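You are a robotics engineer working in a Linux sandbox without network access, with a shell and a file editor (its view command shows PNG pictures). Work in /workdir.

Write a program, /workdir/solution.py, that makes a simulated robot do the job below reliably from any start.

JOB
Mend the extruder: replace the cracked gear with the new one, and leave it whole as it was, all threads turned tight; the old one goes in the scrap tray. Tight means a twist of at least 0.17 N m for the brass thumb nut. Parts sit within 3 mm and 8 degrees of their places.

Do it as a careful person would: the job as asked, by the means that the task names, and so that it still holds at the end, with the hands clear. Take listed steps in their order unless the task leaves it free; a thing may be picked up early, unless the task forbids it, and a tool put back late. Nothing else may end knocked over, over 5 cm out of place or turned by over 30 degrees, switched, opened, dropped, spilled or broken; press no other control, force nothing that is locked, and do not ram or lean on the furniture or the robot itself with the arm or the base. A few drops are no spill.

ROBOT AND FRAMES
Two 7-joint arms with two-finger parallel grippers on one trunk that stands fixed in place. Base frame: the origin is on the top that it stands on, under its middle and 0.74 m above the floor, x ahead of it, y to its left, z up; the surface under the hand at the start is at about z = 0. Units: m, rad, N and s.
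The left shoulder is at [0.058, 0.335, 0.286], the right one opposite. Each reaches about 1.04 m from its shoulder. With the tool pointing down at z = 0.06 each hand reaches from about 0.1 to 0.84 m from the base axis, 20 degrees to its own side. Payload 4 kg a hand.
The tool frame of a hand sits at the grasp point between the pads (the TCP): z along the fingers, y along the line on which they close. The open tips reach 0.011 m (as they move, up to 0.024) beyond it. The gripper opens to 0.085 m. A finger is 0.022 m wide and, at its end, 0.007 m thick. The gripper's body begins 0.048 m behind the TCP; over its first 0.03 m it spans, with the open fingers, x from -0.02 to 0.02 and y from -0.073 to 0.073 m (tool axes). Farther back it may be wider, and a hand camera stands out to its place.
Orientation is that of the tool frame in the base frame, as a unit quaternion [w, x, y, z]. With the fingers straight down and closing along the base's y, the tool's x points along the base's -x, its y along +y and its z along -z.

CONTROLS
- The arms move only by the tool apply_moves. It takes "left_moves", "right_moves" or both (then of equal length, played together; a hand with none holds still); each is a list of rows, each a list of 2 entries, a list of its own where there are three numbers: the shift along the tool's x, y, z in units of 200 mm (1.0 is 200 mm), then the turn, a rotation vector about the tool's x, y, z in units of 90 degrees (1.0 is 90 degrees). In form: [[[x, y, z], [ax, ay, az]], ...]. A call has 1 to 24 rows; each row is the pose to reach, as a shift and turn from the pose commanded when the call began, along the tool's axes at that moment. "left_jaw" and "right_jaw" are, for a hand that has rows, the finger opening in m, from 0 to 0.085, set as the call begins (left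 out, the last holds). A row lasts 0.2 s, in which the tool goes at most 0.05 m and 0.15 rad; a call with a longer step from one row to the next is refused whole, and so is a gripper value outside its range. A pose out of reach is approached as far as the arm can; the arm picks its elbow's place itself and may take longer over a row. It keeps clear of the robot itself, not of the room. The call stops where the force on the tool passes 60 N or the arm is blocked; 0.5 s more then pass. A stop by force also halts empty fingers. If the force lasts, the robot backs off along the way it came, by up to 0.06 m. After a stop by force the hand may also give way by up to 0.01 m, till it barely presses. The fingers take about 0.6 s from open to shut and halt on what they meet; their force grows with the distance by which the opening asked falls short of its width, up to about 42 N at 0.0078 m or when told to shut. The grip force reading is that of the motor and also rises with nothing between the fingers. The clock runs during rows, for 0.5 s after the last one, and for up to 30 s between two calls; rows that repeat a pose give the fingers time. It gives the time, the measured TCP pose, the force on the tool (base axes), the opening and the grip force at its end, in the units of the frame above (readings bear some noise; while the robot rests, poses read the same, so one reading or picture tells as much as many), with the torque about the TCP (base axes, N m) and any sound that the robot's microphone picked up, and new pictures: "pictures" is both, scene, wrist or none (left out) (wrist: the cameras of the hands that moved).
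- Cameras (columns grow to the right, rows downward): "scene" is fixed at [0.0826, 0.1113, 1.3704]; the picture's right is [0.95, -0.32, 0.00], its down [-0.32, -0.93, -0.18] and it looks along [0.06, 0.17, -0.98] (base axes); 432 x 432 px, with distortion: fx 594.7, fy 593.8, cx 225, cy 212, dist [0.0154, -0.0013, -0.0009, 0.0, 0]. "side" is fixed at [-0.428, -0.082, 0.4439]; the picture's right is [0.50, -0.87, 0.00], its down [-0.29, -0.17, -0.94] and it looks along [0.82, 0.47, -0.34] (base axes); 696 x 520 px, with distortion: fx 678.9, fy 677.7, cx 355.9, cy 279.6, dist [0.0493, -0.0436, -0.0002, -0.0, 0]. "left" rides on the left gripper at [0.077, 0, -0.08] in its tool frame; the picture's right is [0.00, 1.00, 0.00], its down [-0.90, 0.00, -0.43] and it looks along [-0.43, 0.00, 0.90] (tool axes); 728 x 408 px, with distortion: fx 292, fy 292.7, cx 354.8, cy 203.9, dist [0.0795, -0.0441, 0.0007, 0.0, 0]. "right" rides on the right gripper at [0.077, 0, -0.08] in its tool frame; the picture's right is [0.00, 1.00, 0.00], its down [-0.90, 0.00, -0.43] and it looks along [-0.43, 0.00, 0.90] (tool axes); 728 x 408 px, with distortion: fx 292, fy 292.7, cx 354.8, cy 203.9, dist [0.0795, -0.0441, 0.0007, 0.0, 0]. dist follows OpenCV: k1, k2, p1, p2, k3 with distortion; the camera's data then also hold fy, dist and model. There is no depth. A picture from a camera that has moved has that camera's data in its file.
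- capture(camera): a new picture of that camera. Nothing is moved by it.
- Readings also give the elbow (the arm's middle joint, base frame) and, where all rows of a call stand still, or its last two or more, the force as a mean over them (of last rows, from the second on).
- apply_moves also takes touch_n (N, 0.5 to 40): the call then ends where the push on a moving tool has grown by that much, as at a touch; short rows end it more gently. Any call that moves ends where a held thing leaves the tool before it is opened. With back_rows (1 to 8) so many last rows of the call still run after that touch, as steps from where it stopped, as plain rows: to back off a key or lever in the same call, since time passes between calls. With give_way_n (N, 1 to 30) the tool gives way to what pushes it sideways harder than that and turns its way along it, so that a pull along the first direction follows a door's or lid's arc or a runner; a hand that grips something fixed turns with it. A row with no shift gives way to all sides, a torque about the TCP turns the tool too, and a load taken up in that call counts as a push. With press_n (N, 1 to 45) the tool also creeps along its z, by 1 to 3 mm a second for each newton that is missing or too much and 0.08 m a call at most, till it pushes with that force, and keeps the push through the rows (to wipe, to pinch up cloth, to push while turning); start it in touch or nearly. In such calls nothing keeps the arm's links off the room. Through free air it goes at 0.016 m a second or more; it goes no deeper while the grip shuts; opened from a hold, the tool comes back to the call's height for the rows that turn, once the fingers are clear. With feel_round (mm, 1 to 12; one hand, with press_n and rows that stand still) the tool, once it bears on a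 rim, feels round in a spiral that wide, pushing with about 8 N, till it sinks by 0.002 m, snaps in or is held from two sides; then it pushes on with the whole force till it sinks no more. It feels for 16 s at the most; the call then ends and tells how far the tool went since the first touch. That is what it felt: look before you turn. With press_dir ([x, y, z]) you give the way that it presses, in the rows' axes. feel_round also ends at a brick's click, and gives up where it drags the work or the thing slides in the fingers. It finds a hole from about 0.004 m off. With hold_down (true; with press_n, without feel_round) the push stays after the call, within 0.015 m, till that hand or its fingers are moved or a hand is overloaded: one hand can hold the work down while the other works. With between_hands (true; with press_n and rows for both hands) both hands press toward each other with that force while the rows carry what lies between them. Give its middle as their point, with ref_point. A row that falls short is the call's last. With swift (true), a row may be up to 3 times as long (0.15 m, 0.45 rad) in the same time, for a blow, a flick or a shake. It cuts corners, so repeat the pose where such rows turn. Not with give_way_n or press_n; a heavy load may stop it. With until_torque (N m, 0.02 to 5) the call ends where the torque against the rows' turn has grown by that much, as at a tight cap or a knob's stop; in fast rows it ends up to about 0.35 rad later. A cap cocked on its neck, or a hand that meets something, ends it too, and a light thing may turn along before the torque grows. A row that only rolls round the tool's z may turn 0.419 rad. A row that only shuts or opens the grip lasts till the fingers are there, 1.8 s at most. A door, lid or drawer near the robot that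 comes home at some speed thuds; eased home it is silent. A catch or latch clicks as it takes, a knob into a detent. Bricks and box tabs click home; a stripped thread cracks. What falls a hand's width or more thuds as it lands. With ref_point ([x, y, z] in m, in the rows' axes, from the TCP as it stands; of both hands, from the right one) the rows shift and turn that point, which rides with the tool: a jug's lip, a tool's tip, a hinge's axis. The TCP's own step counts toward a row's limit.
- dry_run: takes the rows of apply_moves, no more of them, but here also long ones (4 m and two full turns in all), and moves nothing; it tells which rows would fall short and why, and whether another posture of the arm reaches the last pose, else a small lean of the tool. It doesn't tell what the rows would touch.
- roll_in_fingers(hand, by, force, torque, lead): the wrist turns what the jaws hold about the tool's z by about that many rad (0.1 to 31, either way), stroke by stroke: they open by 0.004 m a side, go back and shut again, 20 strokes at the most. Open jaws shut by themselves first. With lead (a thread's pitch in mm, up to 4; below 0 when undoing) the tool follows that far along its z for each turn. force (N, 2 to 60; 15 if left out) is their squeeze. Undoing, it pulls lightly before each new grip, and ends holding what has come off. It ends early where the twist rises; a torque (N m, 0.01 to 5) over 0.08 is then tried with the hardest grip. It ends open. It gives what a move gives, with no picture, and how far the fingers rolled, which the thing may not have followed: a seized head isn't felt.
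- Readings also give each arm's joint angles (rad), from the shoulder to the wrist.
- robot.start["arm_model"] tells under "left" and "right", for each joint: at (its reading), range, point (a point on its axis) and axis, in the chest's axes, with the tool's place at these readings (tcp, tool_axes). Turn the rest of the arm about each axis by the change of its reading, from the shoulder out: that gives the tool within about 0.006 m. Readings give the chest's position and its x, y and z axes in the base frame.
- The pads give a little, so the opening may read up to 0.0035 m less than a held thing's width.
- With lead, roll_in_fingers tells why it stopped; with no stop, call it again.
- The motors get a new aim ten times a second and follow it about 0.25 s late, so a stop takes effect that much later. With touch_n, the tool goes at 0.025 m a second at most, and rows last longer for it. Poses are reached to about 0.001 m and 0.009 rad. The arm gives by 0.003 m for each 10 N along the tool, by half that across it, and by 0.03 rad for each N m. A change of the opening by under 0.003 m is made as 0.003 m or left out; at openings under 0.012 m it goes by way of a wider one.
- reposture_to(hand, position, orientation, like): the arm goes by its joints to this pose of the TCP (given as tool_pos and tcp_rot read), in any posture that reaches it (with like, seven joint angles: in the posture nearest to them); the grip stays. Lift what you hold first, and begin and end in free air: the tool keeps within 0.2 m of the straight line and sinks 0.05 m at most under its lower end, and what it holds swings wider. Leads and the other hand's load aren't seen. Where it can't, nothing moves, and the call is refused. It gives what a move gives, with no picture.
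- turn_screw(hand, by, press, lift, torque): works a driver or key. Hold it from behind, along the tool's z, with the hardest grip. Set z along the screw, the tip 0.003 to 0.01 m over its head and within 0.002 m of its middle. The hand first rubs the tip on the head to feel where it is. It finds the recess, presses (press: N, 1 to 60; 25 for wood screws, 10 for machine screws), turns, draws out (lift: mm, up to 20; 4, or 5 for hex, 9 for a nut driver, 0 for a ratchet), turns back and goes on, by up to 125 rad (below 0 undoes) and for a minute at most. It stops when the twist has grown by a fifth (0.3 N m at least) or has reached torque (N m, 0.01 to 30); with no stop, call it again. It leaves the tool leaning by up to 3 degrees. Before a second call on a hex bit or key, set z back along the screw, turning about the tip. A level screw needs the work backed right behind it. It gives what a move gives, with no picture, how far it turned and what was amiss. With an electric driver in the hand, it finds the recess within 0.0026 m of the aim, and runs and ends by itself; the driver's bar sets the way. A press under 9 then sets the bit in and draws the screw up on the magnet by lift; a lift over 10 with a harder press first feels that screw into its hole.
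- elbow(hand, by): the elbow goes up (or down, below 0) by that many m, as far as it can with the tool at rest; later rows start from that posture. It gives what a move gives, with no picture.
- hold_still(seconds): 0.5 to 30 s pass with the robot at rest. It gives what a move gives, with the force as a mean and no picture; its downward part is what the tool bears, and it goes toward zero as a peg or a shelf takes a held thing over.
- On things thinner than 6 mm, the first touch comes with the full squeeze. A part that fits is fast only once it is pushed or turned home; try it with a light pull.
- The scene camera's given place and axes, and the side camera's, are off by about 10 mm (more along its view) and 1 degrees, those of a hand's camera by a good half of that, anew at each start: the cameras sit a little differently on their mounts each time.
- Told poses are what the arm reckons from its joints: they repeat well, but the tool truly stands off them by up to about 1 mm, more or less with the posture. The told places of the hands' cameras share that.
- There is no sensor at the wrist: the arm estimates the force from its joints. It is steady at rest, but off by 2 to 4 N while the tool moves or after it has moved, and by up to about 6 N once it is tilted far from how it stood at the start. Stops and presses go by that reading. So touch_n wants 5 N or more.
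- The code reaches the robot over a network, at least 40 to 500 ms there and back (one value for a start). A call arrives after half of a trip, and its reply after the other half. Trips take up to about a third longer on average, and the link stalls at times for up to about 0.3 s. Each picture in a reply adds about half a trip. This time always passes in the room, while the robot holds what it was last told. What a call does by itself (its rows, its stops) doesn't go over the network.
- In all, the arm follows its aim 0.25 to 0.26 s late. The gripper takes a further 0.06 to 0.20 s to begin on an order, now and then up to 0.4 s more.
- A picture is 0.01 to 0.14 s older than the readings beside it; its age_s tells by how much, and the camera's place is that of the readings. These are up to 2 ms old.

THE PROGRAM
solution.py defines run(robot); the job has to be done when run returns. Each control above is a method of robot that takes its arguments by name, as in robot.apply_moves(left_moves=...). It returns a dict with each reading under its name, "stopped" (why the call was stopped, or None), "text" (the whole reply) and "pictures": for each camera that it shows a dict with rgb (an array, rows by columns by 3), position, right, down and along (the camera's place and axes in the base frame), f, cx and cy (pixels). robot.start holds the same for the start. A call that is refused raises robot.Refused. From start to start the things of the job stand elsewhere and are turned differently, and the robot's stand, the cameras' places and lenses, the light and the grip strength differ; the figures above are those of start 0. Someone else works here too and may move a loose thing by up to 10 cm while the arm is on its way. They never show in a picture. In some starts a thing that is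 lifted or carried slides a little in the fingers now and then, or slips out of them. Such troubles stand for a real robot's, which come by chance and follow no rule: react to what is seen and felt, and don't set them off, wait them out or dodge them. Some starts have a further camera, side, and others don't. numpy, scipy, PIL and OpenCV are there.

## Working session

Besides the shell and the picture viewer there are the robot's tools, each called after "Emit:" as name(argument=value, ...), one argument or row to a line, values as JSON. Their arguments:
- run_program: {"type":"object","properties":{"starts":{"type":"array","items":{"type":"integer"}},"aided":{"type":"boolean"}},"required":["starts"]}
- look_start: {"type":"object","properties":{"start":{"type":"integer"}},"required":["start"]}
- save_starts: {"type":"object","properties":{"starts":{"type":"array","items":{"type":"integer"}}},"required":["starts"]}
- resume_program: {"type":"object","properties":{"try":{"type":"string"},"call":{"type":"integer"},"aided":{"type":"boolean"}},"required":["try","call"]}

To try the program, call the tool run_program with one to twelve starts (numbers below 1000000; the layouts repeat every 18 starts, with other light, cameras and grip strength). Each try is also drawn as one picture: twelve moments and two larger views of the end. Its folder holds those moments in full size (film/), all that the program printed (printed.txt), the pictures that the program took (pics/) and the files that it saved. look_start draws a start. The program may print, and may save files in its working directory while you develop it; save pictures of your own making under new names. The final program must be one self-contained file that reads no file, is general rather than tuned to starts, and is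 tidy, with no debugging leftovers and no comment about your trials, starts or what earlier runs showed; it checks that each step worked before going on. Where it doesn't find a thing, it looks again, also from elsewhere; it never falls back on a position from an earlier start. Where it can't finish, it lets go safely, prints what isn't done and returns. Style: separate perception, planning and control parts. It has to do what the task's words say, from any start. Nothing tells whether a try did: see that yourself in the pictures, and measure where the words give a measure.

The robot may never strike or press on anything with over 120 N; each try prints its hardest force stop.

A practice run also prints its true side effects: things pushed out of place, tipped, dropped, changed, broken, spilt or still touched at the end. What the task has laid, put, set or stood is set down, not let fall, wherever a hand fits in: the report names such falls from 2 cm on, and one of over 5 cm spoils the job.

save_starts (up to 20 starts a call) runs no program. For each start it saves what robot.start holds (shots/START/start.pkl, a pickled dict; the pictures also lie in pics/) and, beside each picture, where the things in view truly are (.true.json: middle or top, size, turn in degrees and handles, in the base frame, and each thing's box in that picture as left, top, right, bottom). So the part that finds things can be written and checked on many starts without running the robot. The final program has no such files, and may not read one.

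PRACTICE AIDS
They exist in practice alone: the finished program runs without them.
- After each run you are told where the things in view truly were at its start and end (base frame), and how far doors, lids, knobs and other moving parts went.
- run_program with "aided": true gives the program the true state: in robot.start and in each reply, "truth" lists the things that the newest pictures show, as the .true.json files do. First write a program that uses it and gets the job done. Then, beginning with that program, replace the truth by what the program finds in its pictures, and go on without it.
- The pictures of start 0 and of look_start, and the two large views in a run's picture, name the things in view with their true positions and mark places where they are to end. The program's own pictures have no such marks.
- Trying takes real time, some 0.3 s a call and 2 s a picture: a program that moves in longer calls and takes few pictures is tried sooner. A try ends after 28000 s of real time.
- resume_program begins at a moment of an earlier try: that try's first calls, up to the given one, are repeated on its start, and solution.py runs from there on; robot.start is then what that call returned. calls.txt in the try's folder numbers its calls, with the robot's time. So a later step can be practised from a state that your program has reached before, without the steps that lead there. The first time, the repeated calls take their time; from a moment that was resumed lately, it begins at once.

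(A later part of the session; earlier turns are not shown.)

Emit:
run_program(
  starts=[5,17,12,7],
  aided=true,
)

```text
start 5: the program ran to its end; ended at 1182 s after 609 calls; force stops 0; side effects: none; picture: runs/029_start5/film.png
truly, at the start (base frame, m): gear middle [0.259, 0.295, 0.013], turned 175.0 degrees; idler bridge middle [0.149, 0.212, 0.055], turned -140.0 degrees; brass thumb nut middle [0.192, 0.248, 0.078], turned -140.0 degrees; brass thumb nut middle [0.107, 0.175, 0.078], turned -140.0 degrees; cracked gear middle [0.143, 0.207, 0.052], turned -140.0 degrees; tray top [0.361, 0.421, 0.004], turned -105.0 degrees; leaflet middle [0.317, 0.098, 0.133], turned -135.0 degrees; scrap tray middle [0.361, 0.421, 0.015], turned -105.0 degrees
truly, at the end (base frame, m): gear middle [0.143, 0.206, 0.052], turned 166.0 degrees; idler bridge middle [0.149, 0.212, 0.055], turned -139.0 degrees; brass thumb nut middle [0.192, 0.248, 0.078], turned -78.0 degrees; brass thumb nut middle [0.107, 0.175, 0.078], turned 157.0 degrees; cracked gear middle [0.36, 0.456, 0.029], turned -85.0 degrees; tray top [0.362, 0.423, 0.004], turned -104.0 degrees; leaflet middle [0.318, 0.098, 0.133], turned -135.0 degrees
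(109) INJECT thumb nut [0.1058 0.1761 0.1531] [-9. 30.  0.]
(113) TROUBLE Dropped the thumb nut slipped out of the fingers
(160) VERDICT recovered thumb nut from 113  0.88/t0/z0 1.00/t0/z0
(190) INJECT cracked gear [0.3603 0.3803 0.1138] [-14. -14.   0.]
(194) TROUBLE Dropped the cracked gear slipped out of the fingers
(210) VERDICT recovered cracked gear from 194  0.37/t32/z2
(220) INJECT new gear [0.2587 0.2958 0.0685] [ 0. -0. -0.]
(223) TROUBLE Dropped the new gear slipped out of the fingers
(237) VERDICT recovered new gear from 223  0.53/t2/z-1
(247) INJECT new gear [0.2538 0.2976 0.0758] [0. 0. 0.]
(250) TROUBLE Dropped the new gear slipped out of the fingers
(264) VERDICT recovered new gear from 250  0.51/t0/z0
(308) INJECT thumb nut [0.0289 0.1134 0.0814] [-15.  -1.   0.]
(312) TROUBLE Dropped the thumb nut slipped out of the fingers
(432) VERDICT recovered thumb nut from 312  0.84/t180/z-0 0.76/t86/z1 0.10/t74/z-0 0.77/t90/z-0 0.94/t0/z1
(609) real 2385 s, cpu 137 s, calls 609, pictures 99

start 17: the program ran to its end; ended at 782 s after 384 calls; force stops 0; side effects: none; picture: runs/029_start17/film.png
truly, at the start (base frame, m): gear middle [0.218, 0.37, 0.013], turned -134.0 degrees; idler bridge middle [0.13, 0.196, 0.055], turned -141.0 degrees; brass thumb nut middle [0.173, 0.232, 0.078], turned -141.0 degrees; brass thumb nut middle [0.087, 0.16, 0.078], turned -141.0 degrees; cracked gear middle [0.124, 0.191, 0.052], turned -141.0 degrees; tray top [0.543, 0.424, 0.004], turned -159.0 degrees; leaflet middle [0.297, 0.098, 0.133], turned -145.0 degrees; scrap tray middle [0.543, 0.424, 0.015], turned -159.0 degrees
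truly, at the end (base frame, m): gear middle [0.113, 0.263, 0.03], turned 34.0 degrees; idler bridge middle [-0.03, 0.156, 0.017], turned -90.0 degrees; brass thumb nut middle [0.249, 0.277, 0.007], turned -44.0 degrees; brass thumb nut middle [0.308, 0.316, 0.007], turned -62.0 degrees; cracked gear middle [0.544, 0.424, 0.017], turned -127.0 degrees; tray top [0.543, 0.424, 0.004], turned -159.0 degrees; leaflet middle [0.326, 0.031, 0.133], turned -166.0 degrees
(215) INJECT new gear [0.1717 0.1987 0.1989] [16. 14.  0.]
(219) TROUBLE Dropped the new gear slipped out of the fingers
(377) TROUBLE Trouble the new gear is nowhere to be seen
(377) VERDICT LOST new gear from 219 0.13/t69/z-1 0.12/t106/z8 0.17/t99/z-2 0.13/t108/z13 0.06/t92/z33 0.15/t102/z-0 0.13/t108/z5 0.04/t87/z-2 0.04/t9
Stopped while fitting the new gear: the new gear is nowhere to be seen.
Not done: fitting the new gear, fitting the bridge, tightening the second nut, tightening the first nut.
(384) real 1587 s, cpu 168 s, calls 384, pictures 68

start 12: the program ran to its end; ended at 944 s after 487 calls; force stops 0; side effects: none; picture: runs/029_start12/film.png
truly, at the start (base frame, m): gear middle [0.321, 0.417, 0.013], turned 56.0 degrees; idler bridge middle [0.085, 0.183, 0.055], turned -136.0 degrees; brass thumb nut middle [0.125, 0.222, 0.078], turned -136.0 degrees; brass thumb nut middle [0.044, 0.145, 0.078], turned -136.0 degrees; cracked gear middle [0.079, 0.178, 0.052], turned -136.0 degrees; tray top [0.4, 0.537, 0.004], turned -117.0 degrees; leaflet middle [0.403, 0.181, 0.133], turned -133.0 degrees; scrap tray middle [0.4, 0.537, 0.015], turned -117.0 degrees
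truly, at the end (base frame, m): gear middle [0.321, 0.417, 0.013], turned 56.0 degrees; idler bridge middle [0.145, 0.029, 0.017], turned 153.0 degrees; brass thumb nut middle [0.229, 0.261, 0.007], turned -128.0 degrees; brass thumb nut middle [0.185, 0.324, 0.007], turned -55.0 degrees; cracked gear middle [0.401, 0.546, 0.017], turned -170.0 degrees; tray top [0.4, 0.537, 0.004], turned -117.0 degrees; leaflet middle [0.403, 0.181, 0.133], turned -133.0 degrees
(84) INJECT thumb nut [0.1266 0.2216 0.2004] [  6. -26.   0.]
(88) TROUBLE Dropped the thumb nut slipped out of the fingers
(182) VERDICT recovered thumb nut from 88  0.06/t88/z0 0.11/t135/z20 0.28/t95/z0 0.30/t14/z0 0.90/t0/z0
(269) TROUBLE Blocked the left hand was held up (out of reach)
(485) TROUBLE Trouble the cracked gear is nowhere to be seen
(485) VERDICT LOST cracked gear from 308 0.56/t3/z-1 0.07/t75/z-2 0.07/t115/z2 0.04/t111/z94 0.10/t93/z-1 0.03/t89/z2 0.03/t84/z-2 0.02/t90/z-2 0.06/t
Stopped while scrapping the cracked gear: the cracked gear is nowhere to be seen.
Not done: scrapping the cracked gear, fitting the new gear, fitting the bridge, tightening the second nut, tightening the first nut.
(487) real 1793 s, cpu 191 s, calls 487, pictures 79

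start 7: the program ran to its end; ended at 2689 s after 1240 calls; force stops 0; side effects: ex nut1 on the floor; picture: runs/029_start7/film.png
truly, at the start (base frame, m): gear middle [0.124, 0.066, 0.013], turned 128.0 degrees; idler bridge middle [0.088, 0.19, 0.055], turned 97.0 degrees; brass thumb nut middle [0.094, 0.135, 0.078], turned 97.0 degrees; brass thumb nut middle [0.081, 0.246, 0.078], turned 97.0 degrees; cracked gear middle [0.087, 0.198, 0.052], turned 97.0 degrees; tray top [0.122, -0.196, 0.004], turned 91.0 degrees
truly, at the end (base frame, m): gear middle [0.087, 0.198, 0.052], turned 27.0 degrees; idler bridge middle [0.088, 0.19, 0.055], turned 97.0 degrees; brass thumb nut middle [0.005, 0.16, 0.007], turned 75.0 degrees; brass thumb nut middle [0.343, -0.029, -0.733], turned -150.0 degrees; cracked gear middle [0.119, -0.197, 0.017], turned 167.0 degrees; tray top [0.122, -0.196, 0.004], turned 91.0 degrees; leaflet middle [-0.19, 0.026, 0.133], turned 102.0 degrees
ed thumb nut from 102  0.99/t0/z0
(201) TROUBLE Dropped the thumb nut slipped out of the fingers
(218) VERDICT recovered thumb nut from 201 on seat 0.71/t6/z76
(229) TROUBLE Dropped the thumb nut slipped out of the fingers
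(247) VERDICT recovered thumb nut from 229 on seat 0.71/t4/z76
(312) INJECT new gear [0.1252 0.0656 0.0722] [ 0. -0.  0.]
(315) TROUBLE Dropped the new gear slipped out of the fingers
(335) TROUBLE Dropped the new gear slipped out of the fingers
(373) VERDICT recovered new gear from 315  0.44/t3/z-0 0.45/t2/z-1 0.50/t2/z-1
(387) INJECT new gear [0.2092 0.2707 0.1473] [-11.  -2.   0.]
(391) TROUBLE Dropped the new gear slipped out of the fingers
(406) VERDICT recovered new gear from 391  0.47/t3/z-1
(440) INJECT idler bridge [0.1741 0.1534 0.1553] [13. 21. -0.]
(444) TROUBLE Dropped the idler bridge slipped out of the fingers
(467) TROUBLE Dropped the idler bridge slipped out of the fingers
(498) TROUBLE Blocked the right hand was held up (out of reach)
(561) TROUBLE Blocked the right hand was held up (out of reach)
(580) TROUBLE Blocked the left hand was held up (out of reach)
(628) TROUBLE Blocked the right hand was held up (out of reach)
(648) TROUBLE Blocked the left hand was held up (out of reach)
(662) TROUBLE Blocked the left hand was held up (out of reach)
(694) TROUBLE Blocked the right hand was held up (out of reach)
(729) TROUBLE Blocked the left hand was held up (out of reach)
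(732) TROUBLE Blocked the left hand was held up (out of reach)
(785) VERDICT recovered idler bridge from 444  1.10/t180/z0 1.12/t180/z0 0.92/t89/z0 0.86/t90/z0 0.91/t89/z-0 0.83/t90/z0 0.92/t89/z-0 0.86/t90/z-0 0.
(800) INJECT idler bridge [ 0.1647 -0.0204  0.0732] [0. 0. 0.]
(803) TROUBLE Dropped the idler bridge slipped out of the fingers
(817) VERDICT recovered idler bridge from 803  1.04/t0/z0
(854) TROUBLE Dropped the thumb nut slipped out of the fingers
(878) TROUBLE Dropped the thumb nut slipped out of the fingers
(1093) TROUBLE Blocked the left hand was held up (out of reach)
(1237) TROUBLE Trouble the thumb nut could not be stood up again
(1237) VERDICT LOST thumb nut from 854 0.93/t178/z0 0.29/t119/z-2 0.07/t87/z0 0.10/t89/z-0 0.31/t0/z0 0.30/t0/z0 0.31/t0/z0 0.32/t0/z0 0.31/t0/z0
Stopped while tightening the second nut: the thumb nut could not be stood up again.
Not done: tightening the second nut, tightening the first nut.
The left hand stays where it is: the left hand has no way there.
(1240) real 4754 s, cpu 527 s, calls 1240, pictures 166
```

```bash
cd /workdir && ls && wc -l src/* && cat build.sh && ls runs | tail -20
```

```text
build.sh
dev
pics
runs
shots
solution.py
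src
src_024
src_028
src_029
start0
   171 src/p1_geometry.py
   150 src/p2_parts.py
   455 src/p3_perception.py
   491 src/p4_planning.py
   234 src/p5_arm.py
   490 src/p6_bench.py
   430 src/p7_job.py
  2421 total
#!/bin/bash
# build.sh [dev]
cd /workdir; cat src/p*.py > solution.py
[ "$1" = dev ] && cat dev/shim.py >> solution.py
[ -n "$2" ] && cat "$2" >> solution.py
python -c "import ast;ast.parse(open('/workdir/solution.py').read())" && wc -l solution.py
024_start2
024_start25
024_start3
024_start4
024_start8
024_start9
025_start1
025_start13
025_start16
025_start4
026_start1
027_start10
027_start17
027_start7
027_start8
028_start17
029_start12
029_start17
029_start5
029_start7
```

```bash
cd /workdir && cat src/p1_geometry.py src/p2_parts.py
```

```text
"""Mend the extruder: exchange its cracked gear for the new one.

The file has four parts: geometry, perception, planning and control.
Lengths are in metres, angles in radians, places in the robot's base frame.
"""
import copy
import itertools
import re
from contextlib import suppress
from dataclasses import dataclass, replace
from functools import cached_property

import cv2
import numpy as np
from scipy import ndimage
from scipy.spatial.transform import Rotation


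class Trouble(Exception):
    """A step did not work."""


# =============================================================================
# Geometry
# =============================================================================

UP = np.array([0.0, 0.0, 1.0])
DEGREE = np.pi / 180
FULL_TURN = 2 * np.pi


def heading(angle):
    return np.array([np.cos(angle), np.sin(angle), 0.0])


def bearing(vector):
    return float(np.arctan2(vector[1], vector[0]))


def level_distance(a, b):
    return float(np.hypot(a[0] - b[0], a[1] - b[1]))


def wrap(angle, period=FULL_TURN):
    return (angle + period / 2) % period - period / 2


def turn(vector):
    return Rotation.from_rotvec(vector).as_matrix()


def turn_z(angle):
    return turn(angle * UP)


def turn_vector(matrix):
    return Rotation.from_matrix(matrix).as_rotvec()


def ramp(value, low, high):
    return np.clip((value - low) / (high - low), 0, 1)


@dataclass(frozen=True)
class Frame:
    """A place with three axes, the columns of `axes`."""
    origin: np.ndarray
    axes: np.ndarray

    @staticmethod
    def upright(origin, yaw=0.0):
        return Frame(np.array(origin, float), turn_z(yaw))

    @property
    def yaw(self):
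        return bearing(self.axes[:, 0])

    @property
    def tilt(self):
        return float(np.arccos(np.clip(self.axes[2, 2], -1, 1)))

    def outward(self, points):
        return np.asarray(points) @ self.axes.T + self.origin

    def inward(self, points):
        return (np.asarray(points) - self.origin) @ self.axes

    def carry(self, local):
        return Frame(self.outward(local.origin), self.axes @ local.axes)

    def relate(self, other):
        return Frame(self.inward(other.origin), self.axes.T @ other.axes)

    def inverse(self):
        return Frame(-self.origin @ self.axes, self.axes.T)

    def shifted(self, shift):
        return Frame(self.origin + shift, self.axes)

    def nudged(self, change):
        """Shifted and turned along and about its own axes."""
        return self.carry(Frame(np.asarray(change[:3]), turn(change[3:])))


# A line is a list of rows: a point on it, then its direction there.

def ring(radius, z, count, centre=(0.0, 0.0), phase=0.0):
    angle = phase + np.arange(count) * FULL_TURN / count
    cos, sin = np.cos(angle), np.sin(angle)
    return np.c_[centre[0] + radius * cos, centre[1] + radius * sin, np.full(count, z), -sin, cos, 0 * sin]


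def stretch(start, end, z, count):
    start, step = np.r_[start, z], np.r_[np.subtract(end, start), 0]
    share = (np.arange(count)[:, None] + 0.5) / count
    return np.c_[start + share * step, np.tile(step / np.linalg.norm(step), (count, 1))]


def outline(half_x, half_y, z, count_x, count_y):
    return np.vstack([stretch((-half_x, y), (half_x, y), z, count_x) for y in (-half_y, half_y)]
                     + [stretch((x, -half_y), (x, half_y), z, count_y) for x in (-half_x, half_x)])


def spots(centres, radius, z):
    return np.vstack([ring(radius, z, 6, centre) for centre in centres])


def lifted(line, x, z):
    return line + [x, 0, z, 0, 0, 0]


def lattice(xs, ys, zs):
    return np.stack(np.meshgrid(xs, ys, zs, indexing="ij"), -1)


@dataclass(frozen=True)
class Solid:
    """A block, or a cylinder if it is as long as it is wide."""
    length: float
    width: float
    bottom: float
    top: float
    centre: tuple = (0.0, 0.0)
    holes: tuple = ()   # each as x, y, radius
    slant: float = 0.0  # how far it leans toward y for its height

    @cached_property
    def corners(self):
        if self.length == self.width:
            plan = ring(self.length / 2, 0, 20)[:, :2]
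        else:
            plan = np.array(list(itertools.product((-0.5, 0.5), repeat=2))) * [self.length, self.width]
        return np.array([(x, y + self.slant * z, z) for x, y in plan + self.centre for z in (self.bottom, self.top)])

    @cached_property
    def mouths(self):
        """The outlines of its holes at the bottom and at the top."""
        return [np.reshape([ring(radius, z, 10, (x, y))[:, :3] for x, y, radius in self.holes], (-1, 10, 3))
                for z in (self.bottom, self.top)]

    def distance(self, points):
        height = np.clip(points[..., 2], self.bottom, self.top)
        plan = points[..., :2] - self.centre
        plan[..., 1] -= self.slant * height
        if self.length == self.width:
            level = np.maximum(np.linalg.norm(plan, axis=-1) - self.length / 2, 0)
        else:
            level = np.linalg.norm(np.maximum(np.abs(plan) - [self.length / 2, self.width / 2], 0), axis=-1)
        return np.hypot(level, points[..., 2] - height)


# =============================================================================
# The parts. Each has its origin in the middle of its underside.
# =============================================================================

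@dataclass(frozen=True, eq=False)
class Part:
    name: str
    size: tuple                  # length, width, height
    period: float                # the turn after which it looks the same; 0 if round
    tones: tuple                 # (tone, points that have it) when it stands upright
    surround: np.ndarray         # points that show the table when it stands there
    rims: np.ndarray             # edges that stand out in a picture
    solids: tuple                # what it is made of
    doubt: float = 0.45          # the score of its tones under which it isn't there
    looks: tuple = ()            # (tone, zones that have it) however it lies; see Patch
    sure: float = 0.3            # the score of its looks over which it is there
    width: float = 0.0           # where the fingers take it
    tip_height: float = 0.0      # of the fingertips over its underside
    flanks: tuple = ()           # the points by which it can be taken when it has tipped over, and its width there
    rests: tuple = (0, np.pi / 2, np.pi)  # the tilts at which it lies still on the table
    topple: float = 62 * DEGREE  # the tilt up to which it falls back upright

    @property
    def long(self):
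        return self.size[0] > self.size[1]

    @property
    def radius(self):
        length, width, _ = self.size
        return float(np.hypot(length, width) / 2) if self.long else length / 2

    @property
    def middle(self):
        return self.size[2] / 2 * UP

    @property
    def handles(self):
        """The points by which it can be taken when it is about upright, and its width there."""
        return [(x, 0, self.tip_height + 0.012) for x in ((0, -0.025, 0.025, -0.05, 0.05) if self.long else (0,))], self.width

    def lowest(self, frame):
        return min(frame.outward(solid.corners)[:, 2].min() for solid in self.solids)


PITCH = 0.0008
STUD_X = (-0.056, 0.056)
STUD_TOP = 0.082
SHAFT_X = 0.008
SHAFT_TOP = 0.071
SCREW_X = 0.0255
PLATE_TOP = 0.038
BRIDGE_TOP = 0.072
NUT_TIGHT = 0.0715
NUT_LOOSE = 0.076
GEAR_SEAT = 0.039
FLUTES = 16
FLUTE = FULL_TURN / FLUTES
TRAY_FLOOR = 0.004

NUT_BORE = ((0, 0, 0.00265),)
NUT = Part(
    "thumb nut", (0.0238, 0.0238, 0.014), 0.0,
    tones=(("brass", np.vstack([ring(0.0055, 0.014, 8), ring(0.0095, 0.014, 12)])),
           ("pit", spots([(0, 0)], 0.0013, 0.014))),
    surround=ring(0.021, 0.007, 16),
    rims=np.vstack([ring(0.0117, 0.014, 36), ring(0.00265, 0.014, 20)]),
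    solids=(Solid(0.0236, 0.0236, 0.004, 0.014, holes=NUT_BORE), Solid(0.014, 0.014, 0, 0.004, holes=NUT_BORE)),
    looks=(("brass", "face rim rest"), ("not grey", "rim"), ("not brass", "about"), ("pit", "bore")),
    width=0.024, tip_height=0.0035, flanks=([(0, 0, 0.009)], 0.024))

GEAR_HOLES = ring(0.0155, 0.010, 6)[:, :2]
GEAR_WEB = np.vstack([ring(0.0155, 0.010, 6, phase=30 * DEGREE), ring(0.0215, 0.010, 18)])
GEAR_BORE = ((0, 0, 0.003),)
GEAR = Part(
    "gear", (0.056, 0.056, 0.026), 60 * DEGREE,
    tones=(("pit", spots(GEAR_HOLES, 0.002, 0.010)), ("not pit", GEAR_WEB)),
    surround=ring(0.038, 0.005, 20),
    rims=np.vstack([ring(0.0037, 0.010, 14, hole) for hole in GEAR_HOLES]
                   + [ring(0.007, 0.026, 24), ring(0.003, 0.026, 14)]),
    solids=(Solid(0.055, 0.055, 0, 0.010, holes=GEAR_BORE + tuple((x, y, 0.0037) for x, y in GEAR_HOLES)),
            Solid(0.014, 0.014, 0.010, 0.026, holes=GEAR_BORE)),
    looks=(("pit", "bore"), ("pit", "holes"), ("not pit", "face"), ("toothed", "rim")),
    width=0.014, tip_height=0.0145, flanks=([(0, 0, 0.005)], 0.056), rests=(0, 143 * DEGREE, np.pi))
NEW_GEAR = replace(GEAR, name="new gear", tones=GEAR.tones + (("grey", GEAR_WEB),), looks=GEAR.looks + (("grey", "face rim"),))
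OLD_GEAR = replace(GEAR, name="cracked gear", tones=GEAR.tones + (("tan", GEAR_WEB),), looks=GEAR.looks + (("tan", "face rim"),))

BRIDGE_FACE = np.vstack([stretch((-0.042, y), (0.042, y), 0.034, 10) for y in (-0.014, -0.007, 0.007, 0.014)])
BRIDGE_RIMS = np.vstack([stretch((-0.042, y), (0.042, y), 0.034, 20) for y in (-0.018, 0.018)]
                        + [ring(0.0033, 0.034, 16, (SHAFT_X, 0))])
BRIDGE_ENDS = [(x, 0) for x in STUD_X]
BRIDGE = Part(
    "idler bridge", (0.126, 0.036, 0.034), FULL_TURN,
    tones=(("orange", np.vstack([BRIDGE_FACE, spots(BRIDGE_ENDS, 0.006, 0.034)])),
           ("pit", spots(BRIDGE_ENDS, 0.0015, 0.034))),
    surround=outline(0.082, 0.037, 0.017, 8, 3),
    rims=np.vstack([BRIDGE_RIMS] + [ring(0.0029, 0.034, 20, end) for end in BRIDGE_ENDS]),
    solids=(Solid(0.126, 0.036, 0.027, 0.034, holes=tuple((*end, 0.003) for end in BRIDGE_ENDS)),
            *[Solid(0.014, 0.036, 0, 0.027, end, ((*end, 0.003),)) for end in BRIDGE_ENDS]),
    looks=(("orange", "face rim rest"), ("not orange", "about")), sure=0.5,
    width=0.036, tip_height=0.0195, flanks=([(x, 0, 0.008) for x in STUD_X], 0.014),
    topple=30 * DEGREE)

EXTRUDER = Part(
    "extruder", (0.17, 0.12, 0.086), FULL_TURN,
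    tones=(("orange", lifted(BRIDGE_FACE, 0, PLATE_TOP)),
           ("brass", lifted(NUT.tones[0][1], STUD_X[0], BRIDGE_TOP)),
           ("brass", lifted(NUT.tones[0][1], STUD_X[1], BRIDGE_TOP)),
           ("dark", np.vstack([stretch((-0.01, y), (0.06, y), PLATE_TOP, 8) for y in (-0.035, 0.035)]))),
    surround=outline(0.11, 0.078, 0.01, 10, 6),
    rims=np.vstack([lifted(BRIDGE_RIMS, 0, PLATE_TOP)] + [lifted(NUT.rims, x, 0.071) for x in STUD_X]),
    solids=(Solid(0.17, 0.09, 0, 0.004), Solid(0.132, 0.085, 0, PLATE_TOP), Solid(0.024, 0.024, 0, 0.05, (-0.03, 0)),
            Solid(0.006, 0.006, 0, SHAFT_TOP, (SHAFT_X, 0)), *[Solid(0.005, 0.005, 0, STUD_TOP, end) for end in BRIDGE_ENDS],
            *[Solid(0.012, 0.03, 0, 0.063, (0.017, y)) for y in (-0.045, 0.045)]),
    doubt=0.15)

TRAY = Part(
    "scrap tray", (0.12, 0.11, 0.03), np.pi,
    tones=(("slate", outline(0.053, 0.048, 0.03, 8, 8)), ("slate", outline(0.041, 0.036, 0.02, 4, 4))),
    surround=outline(0.072, 0.067, 0.02, 8, 8),
    rims=outline(0.058, 0.053, 0.03, 20, 20),
    solids=(Solid(0.12, 0.11, 0, TRAY_FLOOR), *[Solid(0.12, 0.004, 0, 0.03, (0, y)) for y in (-0.053, 0.053)],
            *[Solid(0.004, 0.11, 0, 0.03, (x, 0)) for x in (-0.058, 0.058)]),
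    doubt=0.7)


def on_leaflet(start, end, count):
    """A line on the leaflet's leaning face, given by places along and up it."""
    face = Frame(np.array([0, -0.0945, 0]), turn([63 * DEGREE, 0, 0]))
    line = stretch(start, end, 0, count)
    return np.c_[face.outward(line[:, :3]), line[:, 3:] @ face.axes.T]


LEAFLET = Part(
    "leaflet", (0.42, 0.193, 0.265), FULL_TURN,
    tones=(("orange", on_leaflet((0.1, 0.068), (0.17, 0.068), 8)), ("orange", on_leaflet((-0.025, 0.095), (0.035, 0.095), 6)),
           ("grey", on_leaflet((-0.21, 0.012), (0.21, 0.012), 30)), ("grey", on_leaflet((-0.21, 0.122), (0.21, 0.122), 30))),
    surround=stretch((-0.21, -0.108), (0.21, -0.108), 0, 20),
    rims=np.vstack([on_leaflet((-0.21, up), (0.21, up), 30) for up in (0, 0.297)]
                   + [on_leaflet((x, 0), (x, 0.297), 20) for x in (-0.21, 0.21)]
                   + [on_leaflet((0.08, up), (0.19, up), 10) for up in (0.035, 0.101)]
                   + [on_leaflet((x, 0.04), (x, 0.096), 8) for x in (0.075, 0.197)]),
    solids=(Solid(0.42, 0.193, 0, 0.003), Solid(0.44, 0.03, 0, 0.275, (0, -0.0965), slant=0.51)),
    doubt=0.2)


def fingertip(opening):
    """How far the fingertips reach beyond the grasp point."""
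    return np.sqrt(0.057 ** 2 - (opening / 2 - 0.0053) ** 2) - 0.0322
```

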